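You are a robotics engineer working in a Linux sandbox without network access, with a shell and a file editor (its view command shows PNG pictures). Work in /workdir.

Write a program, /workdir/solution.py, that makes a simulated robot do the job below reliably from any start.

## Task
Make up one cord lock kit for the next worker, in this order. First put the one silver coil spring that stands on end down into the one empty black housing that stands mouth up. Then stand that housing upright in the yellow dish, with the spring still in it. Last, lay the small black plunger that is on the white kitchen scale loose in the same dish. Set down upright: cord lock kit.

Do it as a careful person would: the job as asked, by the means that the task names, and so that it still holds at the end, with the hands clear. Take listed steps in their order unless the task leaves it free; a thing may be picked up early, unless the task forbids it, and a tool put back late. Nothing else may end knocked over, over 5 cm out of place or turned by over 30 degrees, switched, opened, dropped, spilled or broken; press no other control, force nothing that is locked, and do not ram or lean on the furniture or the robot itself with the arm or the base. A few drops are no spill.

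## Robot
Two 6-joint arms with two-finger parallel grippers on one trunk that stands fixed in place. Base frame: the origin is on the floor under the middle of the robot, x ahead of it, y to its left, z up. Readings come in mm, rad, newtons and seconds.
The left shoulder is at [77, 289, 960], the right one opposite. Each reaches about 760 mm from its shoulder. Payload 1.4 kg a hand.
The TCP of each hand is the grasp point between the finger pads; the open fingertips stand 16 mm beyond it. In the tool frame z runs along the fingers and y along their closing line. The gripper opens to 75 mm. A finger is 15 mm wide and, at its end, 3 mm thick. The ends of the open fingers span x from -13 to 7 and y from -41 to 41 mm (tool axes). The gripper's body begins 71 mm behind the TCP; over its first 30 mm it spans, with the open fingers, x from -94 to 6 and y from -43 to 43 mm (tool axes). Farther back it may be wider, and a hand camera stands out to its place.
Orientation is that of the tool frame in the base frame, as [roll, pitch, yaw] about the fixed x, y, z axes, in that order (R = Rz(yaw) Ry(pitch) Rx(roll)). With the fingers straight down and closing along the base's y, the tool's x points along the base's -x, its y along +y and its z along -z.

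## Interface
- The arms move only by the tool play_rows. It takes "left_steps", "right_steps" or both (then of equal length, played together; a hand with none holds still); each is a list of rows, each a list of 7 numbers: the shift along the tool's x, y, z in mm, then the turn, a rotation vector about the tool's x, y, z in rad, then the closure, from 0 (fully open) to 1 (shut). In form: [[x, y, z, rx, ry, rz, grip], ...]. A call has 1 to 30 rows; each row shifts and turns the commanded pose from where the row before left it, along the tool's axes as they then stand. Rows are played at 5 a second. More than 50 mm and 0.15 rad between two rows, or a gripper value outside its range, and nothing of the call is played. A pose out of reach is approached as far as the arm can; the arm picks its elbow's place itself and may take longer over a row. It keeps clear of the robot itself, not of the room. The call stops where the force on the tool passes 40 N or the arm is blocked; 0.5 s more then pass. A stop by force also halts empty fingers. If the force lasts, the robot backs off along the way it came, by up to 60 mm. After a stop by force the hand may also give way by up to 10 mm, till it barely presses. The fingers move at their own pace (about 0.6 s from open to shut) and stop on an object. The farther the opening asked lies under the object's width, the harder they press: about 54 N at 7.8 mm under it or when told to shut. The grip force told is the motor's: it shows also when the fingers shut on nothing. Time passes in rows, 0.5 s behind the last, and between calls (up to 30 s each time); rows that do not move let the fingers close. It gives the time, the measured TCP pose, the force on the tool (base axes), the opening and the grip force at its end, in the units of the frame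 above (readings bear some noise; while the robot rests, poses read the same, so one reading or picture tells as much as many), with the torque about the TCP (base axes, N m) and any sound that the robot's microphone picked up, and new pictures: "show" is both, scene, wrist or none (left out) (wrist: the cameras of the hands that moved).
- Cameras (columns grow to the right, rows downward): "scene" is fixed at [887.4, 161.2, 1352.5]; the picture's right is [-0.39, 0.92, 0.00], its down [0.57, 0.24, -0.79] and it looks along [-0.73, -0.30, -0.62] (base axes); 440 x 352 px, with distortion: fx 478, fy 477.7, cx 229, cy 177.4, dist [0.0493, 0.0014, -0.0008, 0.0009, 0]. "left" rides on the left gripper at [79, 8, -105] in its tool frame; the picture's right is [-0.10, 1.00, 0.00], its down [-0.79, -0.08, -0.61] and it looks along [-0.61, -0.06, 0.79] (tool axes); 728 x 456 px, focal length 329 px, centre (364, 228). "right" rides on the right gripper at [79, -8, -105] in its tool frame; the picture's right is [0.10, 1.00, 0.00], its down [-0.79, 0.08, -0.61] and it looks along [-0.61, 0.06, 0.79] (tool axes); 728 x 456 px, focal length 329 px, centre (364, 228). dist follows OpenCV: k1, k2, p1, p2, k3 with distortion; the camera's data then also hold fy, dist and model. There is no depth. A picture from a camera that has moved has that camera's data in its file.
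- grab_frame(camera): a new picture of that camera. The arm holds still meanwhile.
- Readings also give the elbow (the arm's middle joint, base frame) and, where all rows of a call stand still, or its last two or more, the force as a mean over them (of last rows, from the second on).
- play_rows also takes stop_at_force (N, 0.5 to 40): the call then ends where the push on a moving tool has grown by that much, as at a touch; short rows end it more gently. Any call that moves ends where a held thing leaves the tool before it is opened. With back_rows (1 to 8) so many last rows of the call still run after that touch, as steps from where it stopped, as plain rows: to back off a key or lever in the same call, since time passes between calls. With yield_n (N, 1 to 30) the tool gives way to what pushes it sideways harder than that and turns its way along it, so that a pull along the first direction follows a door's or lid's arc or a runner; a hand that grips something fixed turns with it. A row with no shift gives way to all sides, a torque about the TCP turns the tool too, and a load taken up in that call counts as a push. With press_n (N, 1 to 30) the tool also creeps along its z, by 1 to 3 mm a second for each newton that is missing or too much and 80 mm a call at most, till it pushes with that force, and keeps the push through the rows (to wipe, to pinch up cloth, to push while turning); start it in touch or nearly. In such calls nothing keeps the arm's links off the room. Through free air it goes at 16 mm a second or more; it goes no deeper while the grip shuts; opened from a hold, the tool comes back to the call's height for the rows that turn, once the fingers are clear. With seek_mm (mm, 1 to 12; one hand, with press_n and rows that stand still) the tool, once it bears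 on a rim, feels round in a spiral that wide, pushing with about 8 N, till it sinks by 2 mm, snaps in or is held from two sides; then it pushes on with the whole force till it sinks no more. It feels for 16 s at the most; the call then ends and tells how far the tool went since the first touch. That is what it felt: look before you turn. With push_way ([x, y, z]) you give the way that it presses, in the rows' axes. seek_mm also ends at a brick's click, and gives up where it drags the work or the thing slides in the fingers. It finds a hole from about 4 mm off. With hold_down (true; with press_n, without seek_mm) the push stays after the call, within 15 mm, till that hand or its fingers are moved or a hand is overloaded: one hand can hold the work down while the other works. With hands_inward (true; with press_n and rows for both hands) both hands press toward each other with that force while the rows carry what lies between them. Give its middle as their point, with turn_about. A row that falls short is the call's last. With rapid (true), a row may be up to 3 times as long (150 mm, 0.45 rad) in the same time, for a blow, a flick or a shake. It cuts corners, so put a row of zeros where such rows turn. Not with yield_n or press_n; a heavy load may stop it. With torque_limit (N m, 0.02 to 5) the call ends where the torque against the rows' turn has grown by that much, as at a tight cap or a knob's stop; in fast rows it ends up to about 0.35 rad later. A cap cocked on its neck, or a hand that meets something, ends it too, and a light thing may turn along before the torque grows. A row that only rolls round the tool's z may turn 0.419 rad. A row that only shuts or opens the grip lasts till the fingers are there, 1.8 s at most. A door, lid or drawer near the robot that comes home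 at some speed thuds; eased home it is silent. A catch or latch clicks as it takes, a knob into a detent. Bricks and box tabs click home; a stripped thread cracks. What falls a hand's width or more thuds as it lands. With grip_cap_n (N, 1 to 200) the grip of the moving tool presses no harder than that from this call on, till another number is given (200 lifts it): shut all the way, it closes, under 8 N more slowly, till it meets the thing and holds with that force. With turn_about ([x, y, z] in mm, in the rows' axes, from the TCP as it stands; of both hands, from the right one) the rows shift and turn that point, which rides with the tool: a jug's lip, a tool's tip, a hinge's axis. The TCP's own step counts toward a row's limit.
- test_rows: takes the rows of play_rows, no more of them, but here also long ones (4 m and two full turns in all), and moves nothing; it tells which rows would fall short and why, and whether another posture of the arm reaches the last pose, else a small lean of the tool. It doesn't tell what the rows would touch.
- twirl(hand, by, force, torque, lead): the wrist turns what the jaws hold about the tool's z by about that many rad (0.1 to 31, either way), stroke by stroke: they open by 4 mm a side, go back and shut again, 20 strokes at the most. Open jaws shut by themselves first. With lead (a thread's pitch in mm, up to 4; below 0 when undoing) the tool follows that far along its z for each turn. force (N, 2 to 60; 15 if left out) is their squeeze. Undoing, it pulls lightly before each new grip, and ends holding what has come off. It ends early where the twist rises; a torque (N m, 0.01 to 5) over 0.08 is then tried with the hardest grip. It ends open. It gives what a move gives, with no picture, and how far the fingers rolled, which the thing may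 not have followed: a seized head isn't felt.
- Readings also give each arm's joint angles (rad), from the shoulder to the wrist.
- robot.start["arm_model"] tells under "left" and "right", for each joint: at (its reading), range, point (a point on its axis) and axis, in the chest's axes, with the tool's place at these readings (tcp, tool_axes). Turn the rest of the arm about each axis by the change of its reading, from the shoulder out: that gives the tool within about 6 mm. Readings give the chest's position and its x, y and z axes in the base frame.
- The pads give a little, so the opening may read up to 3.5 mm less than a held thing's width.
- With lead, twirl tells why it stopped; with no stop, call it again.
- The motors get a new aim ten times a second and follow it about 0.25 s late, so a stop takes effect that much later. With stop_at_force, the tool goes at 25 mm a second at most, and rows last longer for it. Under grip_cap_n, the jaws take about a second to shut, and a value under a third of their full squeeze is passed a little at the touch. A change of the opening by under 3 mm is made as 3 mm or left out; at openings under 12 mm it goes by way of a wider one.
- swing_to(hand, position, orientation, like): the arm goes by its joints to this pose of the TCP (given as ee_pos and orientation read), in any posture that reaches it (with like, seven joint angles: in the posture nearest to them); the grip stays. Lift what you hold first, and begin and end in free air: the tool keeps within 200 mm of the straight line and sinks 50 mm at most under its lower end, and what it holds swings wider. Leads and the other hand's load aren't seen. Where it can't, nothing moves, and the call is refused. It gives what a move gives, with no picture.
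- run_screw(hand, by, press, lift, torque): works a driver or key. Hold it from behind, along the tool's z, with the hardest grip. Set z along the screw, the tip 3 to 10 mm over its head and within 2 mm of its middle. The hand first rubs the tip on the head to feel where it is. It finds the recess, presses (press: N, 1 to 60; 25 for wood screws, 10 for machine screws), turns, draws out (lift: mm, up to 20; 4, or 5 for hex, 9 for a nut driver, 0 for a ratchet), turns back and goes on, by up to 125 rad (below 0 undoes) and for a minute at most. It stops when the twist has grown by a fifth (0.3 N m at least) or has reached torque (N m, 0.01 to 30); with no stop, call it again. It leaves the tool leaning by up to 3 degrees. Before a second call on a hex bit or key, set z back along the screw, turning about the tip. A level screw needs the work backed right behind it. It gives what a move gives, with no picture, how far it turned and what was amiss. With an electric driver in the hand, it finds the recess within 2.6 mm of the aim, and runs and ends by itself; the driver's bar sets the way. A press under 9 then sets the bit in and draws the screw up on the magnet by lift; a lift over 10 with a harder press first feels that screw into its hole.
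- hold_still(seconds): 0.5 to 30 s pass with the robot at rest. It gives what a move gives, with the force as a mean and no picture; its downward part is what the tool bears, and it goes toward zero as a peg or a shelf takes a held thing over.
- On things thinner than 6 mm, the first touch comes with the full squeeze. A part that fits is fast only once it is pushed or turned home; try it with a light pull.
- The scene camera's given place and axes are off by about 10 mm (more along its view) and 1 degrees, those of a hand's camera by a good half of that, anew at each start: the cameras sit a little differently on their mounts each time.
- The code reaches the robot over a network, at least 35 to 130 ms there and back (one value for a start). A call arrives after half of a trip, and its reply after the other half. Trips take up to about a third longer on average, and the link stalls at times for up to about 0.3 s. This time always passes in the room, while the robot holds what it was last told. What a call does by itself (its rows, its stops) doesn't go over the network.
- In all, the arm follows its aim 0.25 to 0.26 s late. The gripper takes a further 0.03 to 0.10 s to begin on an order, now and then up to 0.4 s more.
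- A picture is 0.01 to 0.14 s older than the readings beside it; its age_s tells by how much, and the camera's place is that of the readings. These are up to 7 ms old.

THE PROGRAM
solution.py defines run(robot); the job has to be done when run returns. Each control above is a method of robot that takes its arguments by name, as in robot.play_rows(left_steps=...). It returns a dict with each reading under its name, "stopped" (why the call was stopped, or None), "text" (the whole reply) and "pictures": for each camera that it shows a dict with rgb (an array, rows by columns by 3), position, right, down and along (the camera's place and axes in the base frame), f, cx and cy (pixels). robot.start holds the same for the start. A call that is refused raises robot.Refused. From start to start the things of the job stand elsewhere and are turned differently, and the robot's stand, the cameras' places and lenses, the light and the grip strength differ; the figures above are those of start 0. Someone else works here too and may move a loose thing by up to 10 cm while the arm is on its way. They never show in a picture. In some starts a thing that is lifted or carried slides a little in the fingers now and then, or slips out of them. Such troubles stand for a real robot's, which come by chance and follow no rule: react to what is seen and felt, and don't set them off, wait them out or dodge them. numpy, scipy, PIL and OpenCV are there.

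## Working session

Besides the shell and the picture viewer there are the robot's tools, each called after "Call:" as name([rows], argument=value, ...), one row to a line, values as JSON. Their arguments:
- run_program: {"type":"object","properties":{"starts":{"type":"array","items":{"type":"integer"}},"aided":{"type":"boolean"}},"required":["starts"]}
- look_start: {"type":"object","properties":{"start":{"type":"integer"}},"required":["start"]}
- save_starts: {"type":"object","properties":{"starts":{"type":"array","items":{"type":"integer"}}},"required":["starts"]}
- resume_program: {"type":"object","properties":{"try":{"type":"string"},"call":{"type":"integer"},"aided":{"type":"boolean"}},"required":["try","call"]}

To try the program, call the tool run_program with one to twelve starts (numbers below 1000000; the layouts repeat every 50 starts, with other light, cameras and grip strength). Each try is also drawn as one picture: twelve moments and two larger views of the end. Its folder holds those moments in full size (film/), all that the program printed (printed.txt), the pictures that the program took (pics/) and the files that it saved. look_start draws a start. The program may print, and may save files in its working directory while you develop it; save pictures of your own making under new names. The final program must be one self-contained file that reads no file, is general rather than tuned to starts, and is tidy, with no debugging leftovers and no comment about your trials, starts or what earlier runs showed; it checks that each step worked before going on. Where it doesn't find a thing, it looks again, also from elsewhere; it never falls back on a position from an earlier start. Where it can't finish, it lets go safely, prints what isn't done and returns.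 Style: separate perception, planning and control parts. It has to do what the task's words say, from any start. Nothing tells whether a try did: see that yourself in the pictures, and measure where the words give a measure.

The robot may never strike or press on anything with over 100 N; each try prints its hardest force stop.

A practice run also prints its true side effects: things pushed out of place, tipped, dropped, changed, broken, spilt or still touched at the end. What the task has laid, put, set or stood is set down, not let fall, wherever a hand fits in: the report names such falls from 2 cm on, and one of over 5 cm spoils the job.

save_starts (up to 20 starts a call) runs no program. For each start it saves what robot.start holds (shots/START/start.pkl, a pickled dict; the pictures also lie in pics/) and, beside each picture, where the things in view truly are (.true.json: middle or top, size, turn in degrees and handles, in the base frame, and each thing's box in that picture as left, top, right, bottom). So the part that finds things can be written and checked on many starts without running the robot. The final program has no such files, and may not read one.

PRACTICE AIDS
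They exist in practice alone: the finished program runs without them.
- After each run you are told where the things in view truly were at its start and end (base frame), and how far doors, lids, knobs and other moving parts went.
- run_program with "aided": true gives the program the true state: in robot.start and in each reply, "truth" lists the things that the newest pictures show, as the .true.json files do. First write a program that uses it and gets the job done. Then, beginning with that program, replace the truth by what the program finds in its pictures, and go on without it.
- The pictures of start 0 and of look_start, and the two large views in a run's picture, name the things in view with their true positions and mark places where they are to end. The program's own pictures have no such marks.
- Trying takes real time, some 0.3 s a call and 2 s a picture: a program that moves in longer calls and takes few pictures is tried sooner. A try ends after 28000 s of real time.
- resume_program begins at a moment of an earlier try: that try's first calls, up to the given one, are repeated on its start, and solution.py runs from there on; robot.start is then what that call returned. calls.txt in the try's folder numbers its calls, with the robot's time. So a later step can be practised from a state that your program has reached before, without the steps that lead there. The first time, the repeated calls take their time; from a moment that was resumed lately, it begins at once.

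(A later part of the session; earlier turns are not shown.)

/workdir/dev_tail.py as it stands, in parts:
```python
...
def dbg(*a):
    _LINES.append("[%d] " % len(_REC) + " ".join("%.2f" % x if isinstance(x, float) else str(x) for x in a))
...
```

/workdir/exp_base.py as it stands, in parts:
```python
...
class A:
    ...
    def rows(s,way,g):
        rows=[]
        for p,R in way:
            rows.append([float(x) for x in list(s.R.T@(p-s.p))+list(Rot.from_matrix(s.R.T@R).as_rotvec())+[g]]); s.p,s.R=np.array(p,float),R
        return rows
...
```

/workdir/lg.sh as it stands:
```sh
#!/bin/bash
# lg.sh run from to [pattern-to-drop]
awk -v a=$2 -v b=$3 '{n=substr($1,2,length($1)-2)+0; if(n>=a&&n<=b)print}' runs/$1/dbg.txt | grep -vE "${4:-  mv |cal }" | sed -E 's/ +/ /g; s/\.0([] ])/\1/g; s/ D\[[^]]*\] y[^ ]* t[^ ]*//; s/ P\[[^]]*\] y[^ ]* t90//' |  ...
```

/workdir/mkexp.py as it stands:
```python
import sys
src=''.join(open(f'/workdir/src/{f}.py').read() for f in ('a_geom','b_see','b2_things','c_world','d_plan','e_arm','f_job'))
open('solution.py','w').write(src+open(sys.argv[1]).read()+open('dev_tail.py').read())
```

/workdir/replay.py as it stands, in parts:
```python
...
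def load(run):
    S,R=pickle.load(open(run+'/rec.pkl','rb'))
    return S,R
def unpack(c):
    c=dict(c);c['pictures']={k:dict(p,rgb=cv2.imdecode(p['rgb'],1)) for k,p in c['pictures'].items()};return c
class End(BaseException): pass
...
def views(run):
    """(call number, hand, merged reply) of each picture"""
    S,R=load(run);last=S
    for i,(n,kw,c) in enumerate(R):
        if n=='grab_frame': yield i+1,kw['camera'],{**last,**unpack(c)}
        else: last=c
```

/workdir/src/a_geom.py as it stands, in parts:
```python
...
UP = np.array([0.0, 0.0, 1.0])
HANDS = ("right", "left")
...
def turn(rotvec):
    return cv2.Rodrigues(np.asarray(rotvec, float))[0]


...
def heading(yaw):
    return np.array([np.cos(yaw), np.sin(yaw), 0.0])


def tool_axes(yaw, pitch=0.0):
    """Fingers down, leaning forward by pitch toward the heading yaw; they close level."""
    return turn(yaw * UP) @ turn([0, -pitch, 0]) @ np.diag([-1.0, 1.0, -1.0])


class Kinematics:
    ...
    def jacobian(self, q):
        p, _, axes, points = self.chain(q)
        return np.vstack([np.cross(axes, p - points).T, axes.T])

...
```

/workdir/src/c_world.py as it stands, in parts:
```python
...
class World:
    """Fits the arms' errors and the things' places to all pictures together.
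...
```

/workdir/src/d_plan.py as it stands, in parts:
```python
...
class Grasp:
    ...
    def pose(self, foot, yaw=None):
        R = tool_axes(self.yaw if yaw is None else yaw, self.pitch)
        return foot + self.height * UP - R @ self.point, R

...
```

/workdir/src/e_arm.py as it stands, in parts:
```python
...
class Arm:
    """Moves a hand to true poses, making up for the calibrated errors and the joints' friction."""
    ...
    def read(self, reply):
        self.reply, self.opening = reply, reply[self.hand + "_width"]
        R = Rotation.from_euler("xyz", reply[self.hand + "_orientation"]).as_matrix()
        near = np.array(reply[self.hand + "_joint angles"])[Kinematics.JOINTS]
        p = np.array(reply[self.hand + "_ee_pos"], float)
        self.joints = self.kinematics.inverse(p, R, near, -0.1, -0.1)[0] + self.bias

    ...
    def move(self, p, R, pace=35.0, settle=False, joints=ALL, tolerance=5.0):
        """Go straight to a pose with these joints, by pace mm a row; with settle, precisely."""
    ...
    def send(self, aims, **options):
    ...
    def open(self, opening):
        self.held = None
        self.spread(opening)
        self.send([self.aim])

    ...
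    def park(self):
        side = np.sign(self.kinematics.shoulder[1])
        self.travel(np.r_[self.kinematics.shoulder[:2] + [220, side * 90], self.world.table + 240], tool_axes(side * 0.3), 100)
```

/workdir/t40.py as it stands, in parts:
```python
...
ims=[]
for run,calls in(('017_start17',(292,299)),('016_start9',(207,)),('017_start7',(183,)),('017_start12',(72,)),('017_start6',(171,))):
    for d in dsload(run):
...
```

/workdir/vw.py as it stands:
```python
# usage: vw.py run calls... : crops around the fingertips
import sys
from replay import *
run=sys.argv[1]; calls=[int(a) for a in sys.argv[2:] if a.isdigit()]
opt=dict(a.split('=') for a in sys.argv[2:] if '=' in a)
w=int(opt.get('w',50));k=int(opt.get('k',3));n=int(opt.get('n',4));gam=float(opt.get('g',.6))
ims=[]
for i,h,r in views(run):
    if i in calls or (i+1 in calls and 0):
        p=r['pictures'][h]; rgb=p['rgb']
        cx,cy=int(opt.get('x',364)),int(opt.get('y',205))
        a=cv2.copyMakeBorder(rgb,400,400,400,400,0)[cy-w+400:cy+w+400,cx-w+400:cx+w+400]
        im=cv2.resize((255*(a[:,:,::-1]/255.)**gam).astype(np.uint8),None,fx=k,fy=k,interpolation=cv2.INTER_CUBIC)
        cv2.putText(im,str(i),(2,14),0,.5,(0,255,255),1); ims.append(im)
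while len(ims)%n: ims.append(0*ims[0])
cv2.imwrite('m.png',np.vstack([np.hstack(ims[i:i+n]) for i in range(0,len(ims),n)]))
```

View /workdir/m.png

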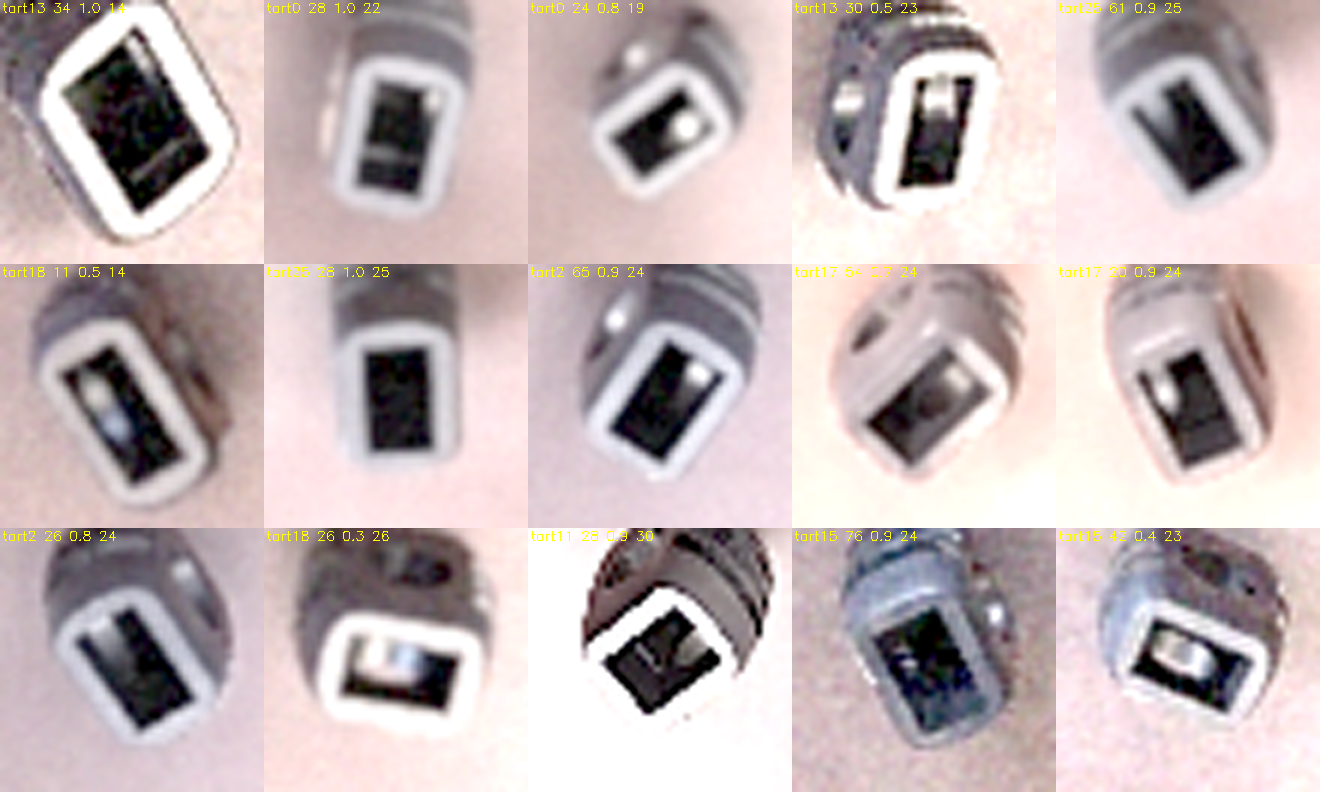

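```bash
cd /workdir && ./lg.sh 021_start27 18 93 'zzz' | sed 's/ glint/ g/' | cut -c1-125 | grep -v "  mv r [0-9]* False" | tail -75 | paste -d'|' - -; rm -f m.png; python vw.py runs/021_start27 83 85 87 89 91 93 w=50 k=4 n=3 y=190
```

```text
[35] mv r 4 False lag [ -0.3 -10.7 1.9 3.4 -1.5 0.7] miss [ 0.6 -2.1 -0.9]|[36] TURN right [ 12 -65.2] [ 479.8 -209.6 748.8]
[37] mv r 9 False lag [ 1.6 14.5 -12.6 0.3 -6.2 -1.4] miss [-2.3 0.4 -0.2]|[38] mv r 1 False lag [ 0.6 16.3 -0.2 2.2 -3.2 0.3] miss [ 0.1 1.3 -0.9]
[39] see housing [-0.2 2.9 0] 79 0.77 g 0.56|[41] mv r 5 True lag [ -1.6 -6.4 13.3 -10.8 -1 1.2] miss [0.2 0.6 0.2]
[42] see housing [ 0.9 -1.1 0] 78 0.77 g 0.54|[43] mv r 4 True lag [-4 -5.2 4.7 -3.8 -2.6 0.4] miss [-0.7 1.2 -1.4]
[44] see housing [-0.1 -0.6 -0] 79 0.70 g 0.68|[45] mv r 2 True lag [-1.3 -9.9 6 -5.1 0.7 1.9] miss [-1.2 -0.2 -2.9]
[46] see housing [-0.2 0.3 -0] 78 0.69 g 0.50|[46] take housing miss [ 0.9 -0.8 2.9]
[47] mv r 1 True lag [-0.7 -8.5 5.6 -2 0.5 2.7] miss [-0 -0.5 -1.4]|[48] see housing [ 0.1 0.2 -0] 78 0.69 g 0.51
[48] take housing miss [0.2 0 1.3]|[49] gripped housing 11.30 20.20 [ 2.8 0 23.4]
[50] mv r 5 False lag [ -0.2 -21 -5.2 5.3 0.6 1.3] miss [-0.5 -0.4 -2.3]|[51] truth S[ 441 -146 758] y164 t0 H[471 -30 804] y-103 t0
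[52] mv r 11 False lag [ -1.9 -17.1 13 -6.7 3 3.6] miss [ 0.7 -1.3 0.5]|[54] mv r 7 True lag [ -0.3 -11.7 13 -7.2 -2 -0.8] miss [ 0.8 -0.7 -0.6]
[55] mv r 2 False lag [ -1.1 6.8 19.1 -12.3 -2.1 -1.6] miss [ 1.5 -0.4 2]|[55] set [ 1.7 -0.1 2]
[56] mv r 1 False lag [ -1.6 6.7 17.2 -11.1 -2.2 -2] miss [-0.5 0.2 -0.4]|[56] set [ 1.1 0 -1.5]
[57] mv r 1 False lag [ -0.8 11.2 18 -16.1 -1 -1.2] miss [-0.2 -0.2 2]|[57] set [ 1 -0.2 -2.5]
[57] set [ 1 -0.2 -2.5]|[58] truth S[ 441 -146 758] y164 t0 H[ 473 -209 762] y-168 t1
[60] truth S[ 441 -146 758] y164 t0 H[ 473 -209 762] y-168 t0|[61] mv r 4 False lag [ -1 -14.3 -6.4 4.6 -1.4 -0.7] miss [-0.7 -0.2 0.5]
[62] mv r 2 False lag [ -0 -13.2 -7.9 2 -1.4 -0.7] miss [-1.1 -0.4 0.1]|[63] mv r 2 False lag [ -4.7 16.1 -11.5 3.6 -0.7 -4.1] miss [-1.5 0 1.9]
[64] see housing [-2.6 -2.6 0] 13 0.72 g 0.69|[65] mv r 7 False lag [ 2.9 11 8 -5.4 -1.6 -8.2] miss [-0.2 -0.4 1.1]
[66] see housing [1.6 2.8 0] 12 0.65 g 0.91|[67] mv r 13 False lag [ -3.8 -15.6 7.4 -5.1 -0.9 3.1] miss [-0.5 -0.3 -0.1]
[68] see housing [-2 -0.6 -0] 12 0.76 g 0.65|[68] SPRING right [0 0.2]
[69] mv r 8 False lag [ 2.3 -15.5 9.1 -7.2 4.1 -1.2] miss [-0.6 0.8 0.4]|[70] mv r 1 False lag [ 1.4 13.5 4.6 -1.5 4.5 -0.1] miss [ 1.3 -0 2.6]
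[71] see spring [-1.2 0.9 0] 0 0.26|[73] mv r 6 True lag [-1.1 -3.9 -0.6 0.1 2.6 0.8] miss [-1 0.4 -0.3]
[74] see spring [ 0.3 -0.6 0] 0 0.23|[75] mv r 4 True lag [-0.8 -3.6 0.3 -2.9 -1 1.6] miss [-1.2 -0.4 0.2]
[76] see spring [-0 -0 0] 0 0.15|[77] mv r 3 True lag [-1.4 -3.2 -0.9 1.4 -0.8 1.4] miss [-0.3 -0 -0.1]
[78] see spring [-0.3 0 0] 0 0.25|[78] take spring miss [ 0.2 0.2 -0.1]
[79] gripped spring 5.20 11.40 [ 0.3 0 26.6]|[80] mv r 5 False lag [ -0.6 -15.3 -6 3.7 -0.3 1.9] miss [-0.3 -0.1 0.4]
[81] truth S[ 439 -147 803] y161 t0 H[ 473 -209 762] y-168 t0|[82] mv r 4 False lag [-4.4 10.8 -8.6 4 -2.1 -4.6] miss [-0.5 -0.1 1.3]
[83] see housing [-0.4 0.2 0] 13 0.73 g 0.64|[84] mv r 3 True lag [ 1.4 -4.6 -6 6.8 -0.3 0.6] miss [-0.7 -1.1 -1.9]
[85] slide 3.79|[85] mouth (array([ 0.3, 0.4, -0]), 17)
[85] aim [-1.1 1 6.3]|[85] truth S[ 470 -211 793] y151 t1 H[ 473 -209 762] y-168 t0
[86] mv r 1 True lag [ 1.1 -5.9 5.8 -4.5 1 -2.6] miss [ 0.2 -0.4 0.8]|[87] slide -0.18
[87] mouth (array([-0.1, 0.1, -0]), 21)|[87] aim [0.1 0.5 6.9]
[87] truth S[ 471 -210 793] y151 t1 H[ 473 -209 762] y-168 t0|[89] slide -0.18
[89] mouth (array([-0.2, 0.3, -0]), 20)|[89] aim [-0.6 0.2 7.2]
[89] truth S[ 470 -210 794] y150 t1 H[ 473 -209 762] y-168 t0|[90] mv r 7 False lag [-0.2 11.3 6 -6.5 -0.4 -0.3] miss [-0.4 0.1 1.3]
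[91] mouth None|[91] aim [-1.1 -0.3 -3.5]
[91] truth S[ 470 -210 783] y150 t1 H[ 473 -209 762] y-168 t0|[92] mv r 3 True lag [ 0.2 -3.6 2.7 -2.9 -0.6 0.5] miss [-0.1 -0.6 0.9]
[93] mouth None|[93] aim [ 0.2 0 -7.3]
[93] truth S[ 471 -210 779] y150 t1 H[ 476 -208 763] y-173 t33|
```

View /workdir/m.png

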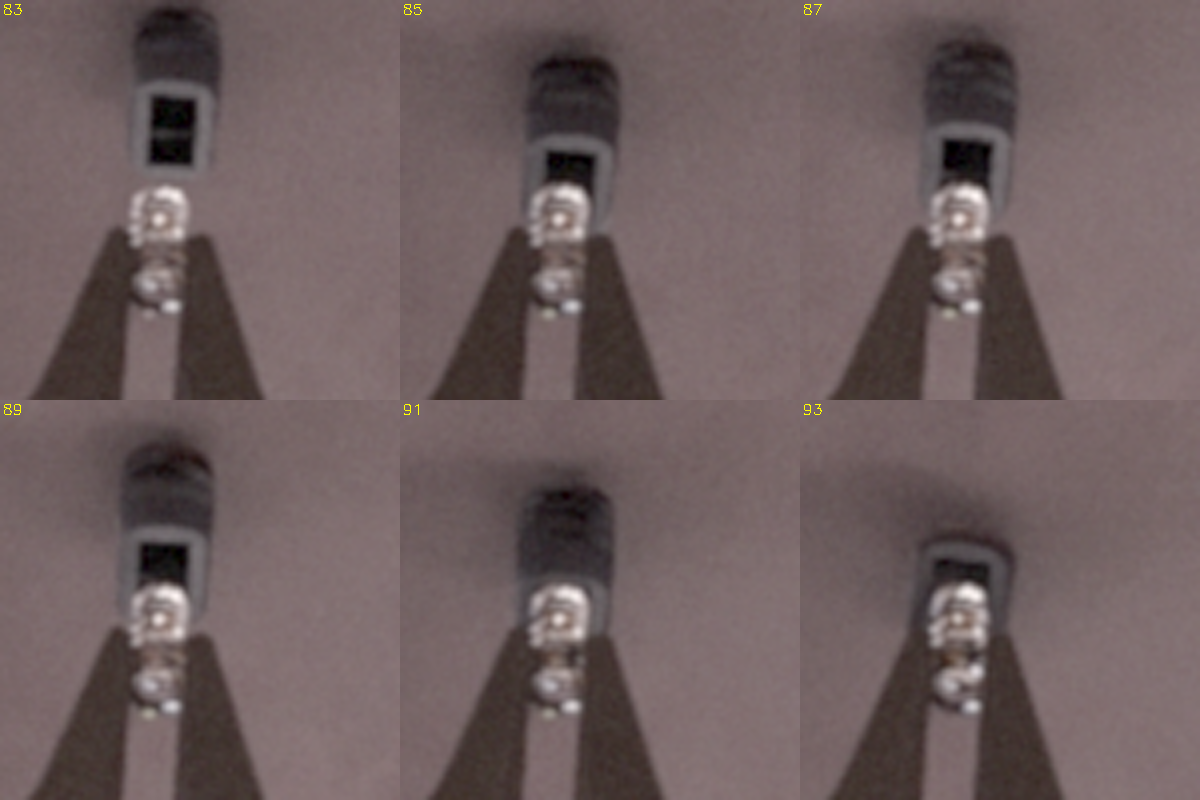

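```bash
cd /workdir && cat > t47.py <<'E'
from replay import *
import re,glob
ims=[]
for run in ('021_start27','015_start2','021_start16','021_start14','021_start22','016_start3','017_start1','021_start19'):
    L=open(f'runs/{run}/dbg.txt').read();g=int(re.search(r'\[(\d+)\] gripped spring',L)[1])
    V=[(i,h,r) for i,h,r in views('runs/'+run) if g-2<=i<=g+5][:3]
    for i,h,r in V:
        rgb=r['pictures'][h]['rgb'];cx,cy,w,k=364,200,36,4
        im=cv2.resize(np.ascontiguousarray(rgb[cy-26:cy+26,cx-w:cx+w,::-1]),None,fx=k,fy=k,interpolation=cv2.INTER_CUBIC)
        for y in range(0,208,40): cv2.line(im,(0,y),(30,y),(0,255,0),1)
        cv2.putText(im,run[1:3]+run[9:]+' '+str(i),(32,14),0,.5,(0,255,255),1); ims.append(im)
    while len(ims)%3: ims.append(0*ims[0])
ims=[ims[i] for i in range(len(ims)) if i%3<2]
cv2.imwrite('m.png',np.vstack([np.hstack(ims[i:i+4]) for i in range(0,len(ims),4)]))
E
rm -f m.png; python t47.py
```

```text
(no output)
```

View /workdir/m.png

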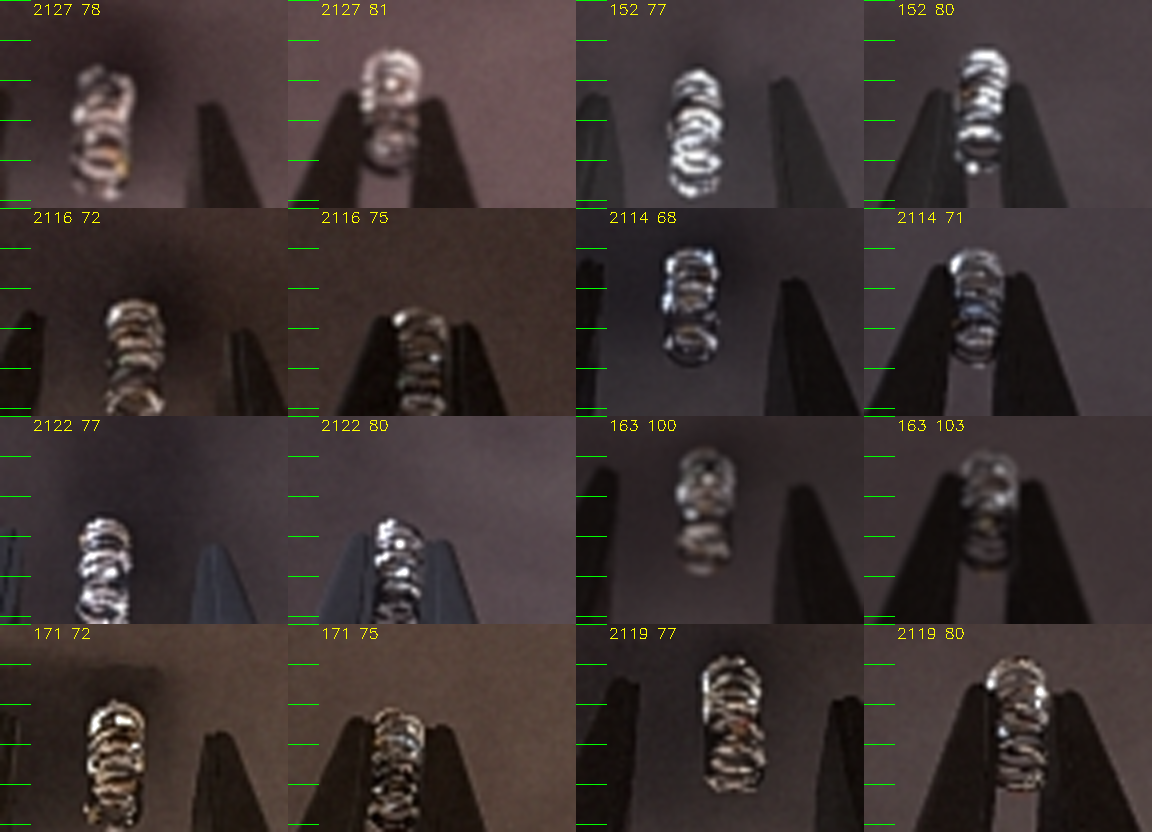

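```bash
cd /workdir && cat > t48.py <<'E'
from replay import *
import glob
np.set_printoptions(suppress=True,precision=2,linewidth=200)
for f in sorted(glob.glob('runs/020*/e4.npy')):
    D=np.load(f);d=D[(D[:,3]>0)&(D[:,2]%2==1)]
    q0,a0,q,a,dr=d[:,7:].reshape(-1,5,6).transpose(1,0,2)*1e3
    r=(q-q0)-(a-a0)
    print(f,'sd',r.std(0),'corr23 %.2f 34 %.2f'%(np.corrcoef(r[:,1],r[:,2])[0,1],np.corrcoef(r[:,2],r[:,3])[0,1]),'sum sd %.2f'%r[:,1:4].sum(1).std(),'serial',[round(np.corrcoef(r[0::2,j],r[1::2,j])[0,1],2) for j in (1,2,3)])
S,R=load('runs/020_start1')
last=None
for i in range(40,75):
    n,kw,c=R[i];h='right';q=np.array(c[h+'_joint angles'])[[0,1,3,4,5,6]];p=np.array(c[h+'_ee_pos']);rows=np.array(kw[h+'_steps'])
    if last is not None: print(i,len(rows),'cmd',rows[:,:3].sum(0),np.degrees(rows[:,4].sum()).round(2),'dp',p-last[1],'dq',(q-last[0])*1e3,'t %.2f'%(c['clock']-last[2]))
    last=q,p,c['clock']
E
python t48.py
```

```text
runs/020_start1/e4.npy sd [0.84 2.6  5.56 3.92 0.42 0.84] corr23 -0.58 34 -0.85 sum sd 2.83 serial [np.float64(-0.37), np.float64(-0.25), np.float64(-0.45)]
runs/020_start12/e4.npy sd [0.69 2.39 4.94 3.11 0.52 0.86] corr23 -0.33 34 -0.84 sum sd 3.17 serial [np.float64(-0.04), np.float64(-0.24), np.float64(-0.41)]
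runs/020_start16/e4.npy sd [0.85 2.28 5.36 3.3  0.51 0.73] corr23 -0.44 34 -0.86 sum sd 3.29 serial [np.float64(0.09), np.float64(-0.03), np.float64(-0.19)]
runs/020_start8/e4.npy sd [0.82 2.23 5.34 3.64 0.41 0.73] corr23 -0.40 34 -0.75 sum sd 3.71 serial [np.float64(-0.07), np.float64(-0.5), np.float64(-0.45)]
41 27 cmd [ 0.9 -1.8  2.8] -0.05 dp [ 0.3 -2.1 -3.4] dq [ -4.   1.  14. -15.   2.  -9.] t 6.00
42 4 cmd [ 4.1  0.  11.4] 0.98 dp [ 0.3  0.2 -3.1] dq [  0.   0.  10. -14.   0.   0.] t 1.40
43 3 cmd [0. 0. 3.] 0.0 dp [ 0.3  0.6 -2.2] dq [ 2.  6.  2. -9.  0.  0.] t 1.10
44 3 cmd [0. 0. 3.] 0.0 dp [-0.6  0.  -2.8] dq [ 0.  1.  7. -9.  0.  0.] t 1.20
45 29 cmd [ -2.5   0.7 -17.6] -1.03 dp [-1.3  0.4  8.4] dq [  2. -14.  -9.  27.  -2.   4.] t 6.40
46 4 cmd [ 3.   0.  11.1] 0.89 dp [ 0.2  0.1 -3.2] dq [  0.   4.   6. -13.   0.   0.] t 1.30
47 3 cmd [0. 0. 3.] 0.0 dp [ 0.5  0.4 -2.1] dq [  0.   2.   5. -10.   0.   0.] t 1.20
48 3 cmd [0. 0. 3.] 0.0 dp [-0.5 -0.3 -2.8] dq [ 0.  1.  9. -9.  0.  1.] t 1.20
49 29 cmd [ -3.1  -0.6 -17.3] -0.91 dp [ 2.5  0.7 10.2] dq [  0.  -1. -41.  44.   2.   0.] t 6.30
50 4 cmd [1.4 0.  9.5] 0.71 dp [ 0.1  0.1 -2.7] dq [  0.   3.   6. -11.   0.   0.] t 1.40
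51 3 cmd [0. 0. 3.] 0.0 dp [-0.4  0.1 -3.4] dq [  0.   2.  10. -14.   0.   0.] t 1.20
52 3 cmd [0. 0. 3.] 0.0 dp [ 0.2  0.2 -3.3] dq [ 0.  7.  2. -7.  0.  0.] t 1.10
53 29 cmd [ -0.9   0.6 -15.2] -0.69 dp [-0.4  0.4  9.9] dq [  1. -14. -14.  28.   0.   0.] t 6.40
54 4 cmd [1.7 0.  9. ] 0.66 dp [-0.6 -0.3 -2.7] dq [  0.   0.   9. -10.   0.   0.] t 1.40
55 3 cmd [0. 0. 3.] 0.0 dp [ 1.6  0.4 -3.2] dq [  0.   5.   3. -12.   0.   0.] t 1.20
56 3 cmd [0. 0. 3.] 0.0 dp [-1.   0.  -3.2] dq [ 0.  4.  9. -9.  0.  0.] t 1.20
57 28 cmd [ -1.6  -1.3 -14.7] -0.63 dp [-0.8 -1.1  7.2] dq [ -1.  -6. -18.  31.  -2.  -1.] t 6.10
58 4 cmd [ 2.7  0.  10.6] 0.9 dp [ 0.5  0.6 -3.7] dq [  0.   6.   6. -14.   0.   0.] t 1.40
59 3 cmd [0. 0. 3.] 0.0 dp [-0.2 -0.7 -2.9] dq [  0.   1.   8. -10.   0.   0.] t 1.20
60 3 cmd [0. 0. 3.] 0.0 dp [ 0.4  0.3 -2. ] dq [ 0.  4.  2. -5.  0.  0.] t 1.20
61 29 cmd [ -3.    0.7 -16.6] -0.92 dp [0.9 0.9 9.8] dq [  1.  -7. -28.  34.   4.   3.] t 6.30
62 4 cmd [2.5 0.  9.6] 0.8 dp [ 0.3  0.5 -3.4] dq [  0.   2.   9. -13.  -2.   0.] t 1.40
63 3 cmd [0. 0. 3.] 0.0 dp [-1.2 -0.6 -3.6] dq [ 0.  5.  9. -9.  0.  0.] t 1.20
64 3 cmd [0. 0. 3.] 0.0 dp [ 0.7  0.6 -1.3] dq [ 0.  0.  3. -9.  0.  0.] t 1.10
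65 28 cmd [ -3.   -0.5 -15.4] -0.8 dp [ 1.3 -0.4  8.5] dq [ -1.  -7. -23.  30.   0.  -2.] t 6.20
66 4 cmd [2.2 0.  9.5] 0.57 dp [-0.1  0.7 -3.3] dq [  1.   2.   9. -14.   0.   0.] t 1.40
67 3 cmd [0. 0. 3.] 0.0 dp [ 0.8 -0.6 -2.3] dq [-1.  3.  2. -7.  0.  0.] t 1.10
68 3 cmd [0.1 0.  3. ] 0.0 dp [-0.5  0.1 -3.8] dq [  0.   5.   9. -12.   0.   0.] t 1.20
69 29 cmd [  0.3   1.3 -15.3] -0.51 dp [-2.9  0.1  8.8] dq [  3. -15.  -7.  29.   0.   7.] t 6.40
70 4 cmd [ 2.4  0.  10. ] 0.71 dp [ 0.6  0.5 -2.2] dq [  0.   1.   5. -12.   0.   0.] t 1.40
71 3 cmd [0.1 0.  3. ] 0.0 dp [ 0.   0.3 -2.7] dq [ 0.  6.  2. -5.  0.  0.] t 1.10
72 3 cmd [0. 0. 3.] 0.0 dp [-0.4 -0.7 -4.4] dq [  0.   3.  12. -16.   0.   0.] t 1.20
73 3 cmd [-42.4  -0.6 -32.9] -0.12 dp [37.3 17.9 31.7] dq [   0.  157. -414.  253.    0.   -3.] t 1.20
74 30 cmd [-0.1 -0.9 16.2] -0.68 dp [ -0.4  -0.6 -23. ] dq [ -2.  19.  56. -70.   0.   0.] t 6.80
```

```bash
cd /workdir && cat > e5.py <<'E'
def run(robot):
    W=World(robot.start);rs=np.random.RandomState(2);out=[]
    arms={h:Arm(robot,h,W) for h in HANDS}
    arms['left'].park()
    for h in HANDS[:1]:
        a=arms[h];K=a.kinematics;sg=1 if h=='left' else -1
        for dist,pitch in((330,0),(390,0),(440,0)):
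            b=-sg*.45;p=np.r_[K.shoulder[:2],0]+dist*heading(b)+[0,0,805];R=tool_axes(b,np.radians(pitch))
            a.move(p+20*UP,R);a.move(p,R,4,True);a.move(p+3*UP,R,4,True);a.move(p,R,4,True)
            d0=a.droop.copy()
            J=K.jacobian(a.joints);Jp=np.array([heading(b)@J[:3,1:4],J[2,1:4],(R[:,1])@J[3:,1:4]])
            dbg(dist,Jp)
            for rep in range(6):
              for m,(js,n) in enumerate((((0,1,2),1),((0,1,2),2),((0,1,2),5),((0,2),1),((0,2),2),((0,2),5),((0,),2))):
                a.move(p+np.r_[rs.uniform(-1,1,2),0],R,4,True)
                p0,R0=a.pose();q0=a.joints.copy();a0=a.aim.copy()
                dq=np.zeros(6);js=np.array(js)
                if len(js)==3: dq[1:4]=np.linalg.solve(Jp,[0,-9,0])
                elif len(js)==2: dq[1+js]=np.linalg.solve(Jp[:2][:,js],[0,-9])
                else: dq[1]=-9/Jp[1,0]
                a.send([np.where(dq!=0,q0+d0+np.sign(dq)*a.FRICTION+dq*(k+1)/n,a0) for k in range(n)])
                e=(a.pose()[0]-p0)@turn(b*UP);out.append([sg,dist,m,rep,*e,*q0,*a0,*a.joints,*a.aim,*dq])
        a.park()
    np.save('e5.npy',np.array(out))
E
python mkexp.py e5.py
```

```text
(no output)
```

Call:
run_program(starts=[1,8,19,16], aided=true)

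```text
start 1: the program ran to its end; ended at 1023 s after 270 calls; force stops 0; side effects: none; picture: runs/022_start1/film.png
truly, at the start (base frame, mm): coil spring middle [468.0, -225.0, 758.0], turned -161.0 degrees; housing pocket top [393.0, -80.0, 752.0], turned -117.0 degrees; cord lock housing with spring middle [393.0, -80.0, 762.0], turned -117.0 degrees; yellow dish top [533.0, -80.0, 757.0], turned 167.0 degrees; cord lock plunger middle [481.0, 70.0, 771.0], turned 90.0 degrees; kitchen scale middle [515.0, 100.0, 759.0], turned 90.0 degrees; yellow parts dish middle [533.0, -80.0, 769.0], turned 167.0 degrees; kitchen scale tare button middle [601.0, 155.0, 769.0], slid to -0.0 (shut 0.0, open 2.0); green drinking bottle middle [715.0, 250.0, 849.0], turned 90.0 degrees
truly, at the end (base frame, mm): coil spring middle [468.0, -225.0, 758.0], turned -161.0 degrees; housing pocket top [393.0, -80.0, 752.0], turned -117.0 degrees; cord lock housing with spring middle [393.0, -80.0, 762.0], turned -117.0 degrees; yellow dish top [533.0, -80.0, 757.0], turned 167.0 degrees; cord lock plunger middle [481.0, 70.0, 771.0], turned 90.0 degrees; kitchen scale middle [515.0, 100.0, 759.0], turned 90.0 degrees
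truly, parts that move: kitchen scale tare button slides from 0 (shut) to 2 (open) mm: -0 at the start, -0 to -0 on the way, -0 at the end

start 8: the program ran to its end; ended at 1034 s after 270 calls; force stops 0; side effects: none; picture: runs/022_start8/film.png
truly, at the start (base frame, mm): coil spring middle [344.0, -158.0, 758.0], turned -25.0 degrees; housing pocket top [456.0, -158.0, 752.0], turned -114.0 degrees; cord lock housing with spring middle [456.0, -158.0, 762.0], turned -114.0 degrees; yellow dish top [681.0, -128.0, 757.0], turned 164.0 degrees; cord lock plunger middle [416.0, 11.0, 771.0], turned 90.0 degrees; kitchen scale middle [450.0, 41.0, 759.0], turned 90.0 degrees; kitchen scale tare button middle [536.0, 96.0, 769.0], slid to -0.0 (shut 0.0, open 2.0); bottle cap middle [650.0, 191.0, 940.0], turned 90.0 degrees; green drinking bottle middle [650.0, 191.0, 849.0], turned 90.0 degrees; yellow parts dish middle [681.0, -128.0, 769.0], turned 164.0 degrees; hand brush middle [750.0, -249.0, 789.0], turned 180.0 degrees
truly, at the end (base frame, mm): coil spring middle [344.0, -158.0, 758.0], turned -25.0 degrees; housing pocket top [456.0, -158.0, 752.0], turned -114.0 degrees; cord lock housing with spring middle [456.0, -158.0, 762.0], turned -114.0 degrees; yellow dish top [681.0, -128.0, 757.0], turned 164.0 degrees; cord lock plunger middle [416.0, 11.0, 771.0], turned 90.0 degrees; bottle cap middle [650.0, 191.0, 940.0], turned 90.0 degrees; green drinking bottle middle [650.0, 191.0, 849.0], turned 90.0 degrees; kitchen scale tare button middle [536.0, 96.0, 769.0], slid to -0.0 (shut 0.0, open 2.0); kitchen scale middle [450.0, 41.0, 759.0], turned 90.0 degrees
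truly, parts that move: kitchen scale tare button slides from 0 (shut) to 2 (open) mm: -0 at the start, -0 to -0 on the way, -0 at the end

start 19: the program ran to its end; ended at 1029 s after 270 calls; force stops 0; side effects: none; picture: runs/022_start19/film.png
truly, at the start (base frame, mm): coil spring middle [402.0, -263.0, 758.0], turned 117.0 degrees; housing pocket top [429.0, -17.0, 752.0], turned 169.0 degrees; cord lock housing with spring middle [429.0, -17.0, 762.0], turned 169.0 degrees; yellow dish top [652.0, -78.0, 757.0], turned -152.0 degrees; cord lock plunger middle [490.0, 70.0, 771.0], turned 90.0 degrees; kitchen scale middle [524.0, 100.0, 759.0], turned 90.0 degrees; kitchen scale tare button middle [610.0, 155.0, 769.0], slid to -0.0 (shut 0.0, open 2.0); yellow parts dish middle [652.0, -78.0, 769.0], turned -152.0 degrees; bottle cap middle [724.0, 250.0, 940.0], turned 90.0 degrees
truly, at the end (base frame, mm): coil spring middle [402.0, -263.0, 758.0], turned 117.0 degrees; housing pocket top [429.0, -17.0, 752.0], turned 169.0 degrees; cord lock housing with spring middle [429.0, -17.0, 762.0], turned 169.0 degrees; yellow dish top [652.0, -78.0, 757.0], turned -152.0 degrees; cord lock plunger middle [490.0, 70.0, 771.0], turned 90.0 degrees; kitchen scale middle [524.0, 100.0, 759.0], turned 90.0 degrees
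truly, parts that move: kitchen scale tare button slides from 0 (shut) to 2 (open) mm: -0 at the start, -0 to -0 on the way, -0 at the end

start 16: the program ran to its end; ended at 1030 s after 270 calls; force stops 0; side effects: none; picture: runs/022_start16/film.png
truly, at the start (base frame, mm): coil spring middle [426.0, -119.0, 758.0], turned -59.0 degrees; housing pocket top [559.0, -20.0, 752.0], turned 90.0 degrees; cord lock housing with spring middle [559.0, -20.0, 762.0], turned 90.0 degrees; yellow dish top [702.0, -33.0, 757.0], turned -79.0 degrees; cord lock plunger middle [545.0, 120.0, 771.0], turned 90.0 degrees; kitchen scale middle [579.0, 150.0, 759.0], turned 90.0 degrees; yellow parts dish middle [702.0, -33.0, 769.0], turned -79.0 degrees
truly, at the end (base frame, mm): coil spring middle [426.0, -119.0, 758.0], turned -59.0 degrees; housing pocket top [559.0, -20.0, 752.0], turned 90.0 degrees; cord lock housing with spring middle [559.0, -20.0, 762.0], turned 90.0 degrees; yellow dish top [702.0, -33.0, 757.0], turned -79.0 degrees; cord lock plunger middle [545.0, 120.0, 771.0], turned 90.0 degrees; cord lock housing middle [615.0, 527.0, 756.0], turned 79.0 degrees; cord lock plunger middle [606.0, 555.0, 753.0], turned 119.0 degrees; cord lock plunger middle [630.0, 509.0, 753.0], turned 169.0 degrees; cord lock housing middle [640.0, 490.0, 756.0], turned 119.0 degrees; kitchen scale middle [579.0, 150.0, 759.0], turned 90.0 degrees; cord lock plunger middle [624.0, 551.0, 759.0], turned -11.0 degrees; cord lock plunger middle [608.0, 576.0, 755.0], turned 146.0 degrees; cord lock plunger middle [624.0, 551.0, 753.0], turned -74.0 degrees
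truly, parts that move: kitchen scale tare button slides from 0 (shut) to 2 (open) mm: -0 at the start, -0 to -0 on the way, -0 at the end
```

```bash
cd /workdir && cat runs/022_start1/dbg.txt | grep -v mv; python - <<'E'
import numpy as np,glob
np.set_printoptions(suppress=True,precision=1,linewidth=200)
L=[np.load(f) for f in sorted(glob.glob('runs/022*/e5.npy'))]
for m in range(7):
    G=[D[(D[:,2]==m)&(D[:,1]==x)] for x in (330,390,440) for D in L]
    A=np.array([g[:,4] for g in G]);Z=np.array([g[:,6] for g in G])
    lag=np.array([(g[:,25:31]-g[:,19:25])[:,1:4]*1e3 for g in G]);dq=np.array([(g[:,19:25]-g[:,7:13])[:,1:4]*1e3 for g in G])
    print(m,'along mean %.2f sd %.2f within %.2f max %.1f| z mean %.2f sd %.2f within %.2f'%(A.mean(),A.std(),np.sqrt(A.var(1,ddof=1).mean()),abs(A).max(),Z.mean(),Z.std(),np.sqrt(Z.var(1,ddof=1).mean())),'lag',lag.mean((0,1)),np.sqrt(lag.var(1,ddof=1).mean(0)),'dq',dq.mean((0,1)),A.mean(1))
E
```

```text
[6] 330 [[-154.0 -376.9 -240.4]
 [-309.5 -168.1   44.0]
 [   1.0    1.0    1.0]]
[95] 390 [[-154.4 -344.0 -240.6]
 [-370.8 -187.0   43.0]
 [   1.0    1.0    1.0]]
[184] 440 [[-153.4 -300.1 -240.5]
 [-421.3 -201.8   43.3]
 [   1.0    1.0    1.0]]
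0 along mean 0.48 sd 0.87 within 0.72 max 2.6| z mean -7.82 sd 1.24 within 0.99 lag [13.6  2.9 -1.4] [2.8 4.1 3.2] dq [  9.9  16.1 -31.5] [-0.6  0.3  0.2  0.5  0.7 -0.1  0.6  1.7  0.3  0.7  0.2  1.3]
1 along mean 0.54 sd 0.95 within 0.85 max 3.0| z mean -7.53 sd 1.10 within 0.65 lag [14.1  3.3 -1.9] [2.5 5.2 3.2] dq [  9.5  15.8 -30.9] [-0.8  0.2  0.3  0.5  0.4  0.1  1.2  1.   0.9  1.   0.6  1.2]
2 along mean -0.09 sd 0.93 within 0.71 max 2.7| z mean -7.99 sd 0.91 within 0.52 lag [12.9  3.  -3.2] [2.4 4.1 2.7] dq [ 10.7  16.  -29.6] [-1.5 -0.1 -0.5 -0.5 -0.3 -0.8  0.1  0.3  0.1  0.3  0.4  1.3]
3 along mean 1.09 sd 1.19 within 1.16 max 3.3| z mean -7.43 sd 1.38 within 1.06 lag [14.  -2.7 -1.1] [4.  3.6 4.2] dq [ 17.7   1.7 -18.7] [0.7 1.2 0.4 0.9 1.1 0.9 1.5 0.3 1.8 2.3 1.3 0.6]
4 along mean 1.06 sd 1.26 within 1.08 max 3.5| z mean -7.68 sd 1.29 within 1.10 lag [13.8 -2.9 -0.2] [3.4 3.2 4. ] dq [ 17.9   2.3 -19.5] [-0.1  1.   1.7 -0.3  1.6  1.4  2.   0.6  2.4  0.5  0.6  1.4]
5 along mean 0.81 sd 1.16 within 1.12 max 3.7| z mean -8.03 sd 1.30 within 1.08 lag [13.  -3.3 -0.3] [3.4 2.9 3.3] dq [ 18.8   2.6 -19.4] [ 0.7 -0.1  1.   0.1  0.4  0.6  1.2  0.3  1.5  1.   1.8  1. ]
6 along mean -3.49 sd 1.38 within 0.97 max 7.4| z mean -7.63 sd 1.54 within 1.29 lag [12.6 -1.6  0.4] [3.5 4.2 4. ] dq [21.   0.8 -0.7] [-5.  -4.8 -4.2 -5.  -3.8 -2.9 -3.6 -3.3 -2.2 -2.5 -2.6 -1.9]
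```

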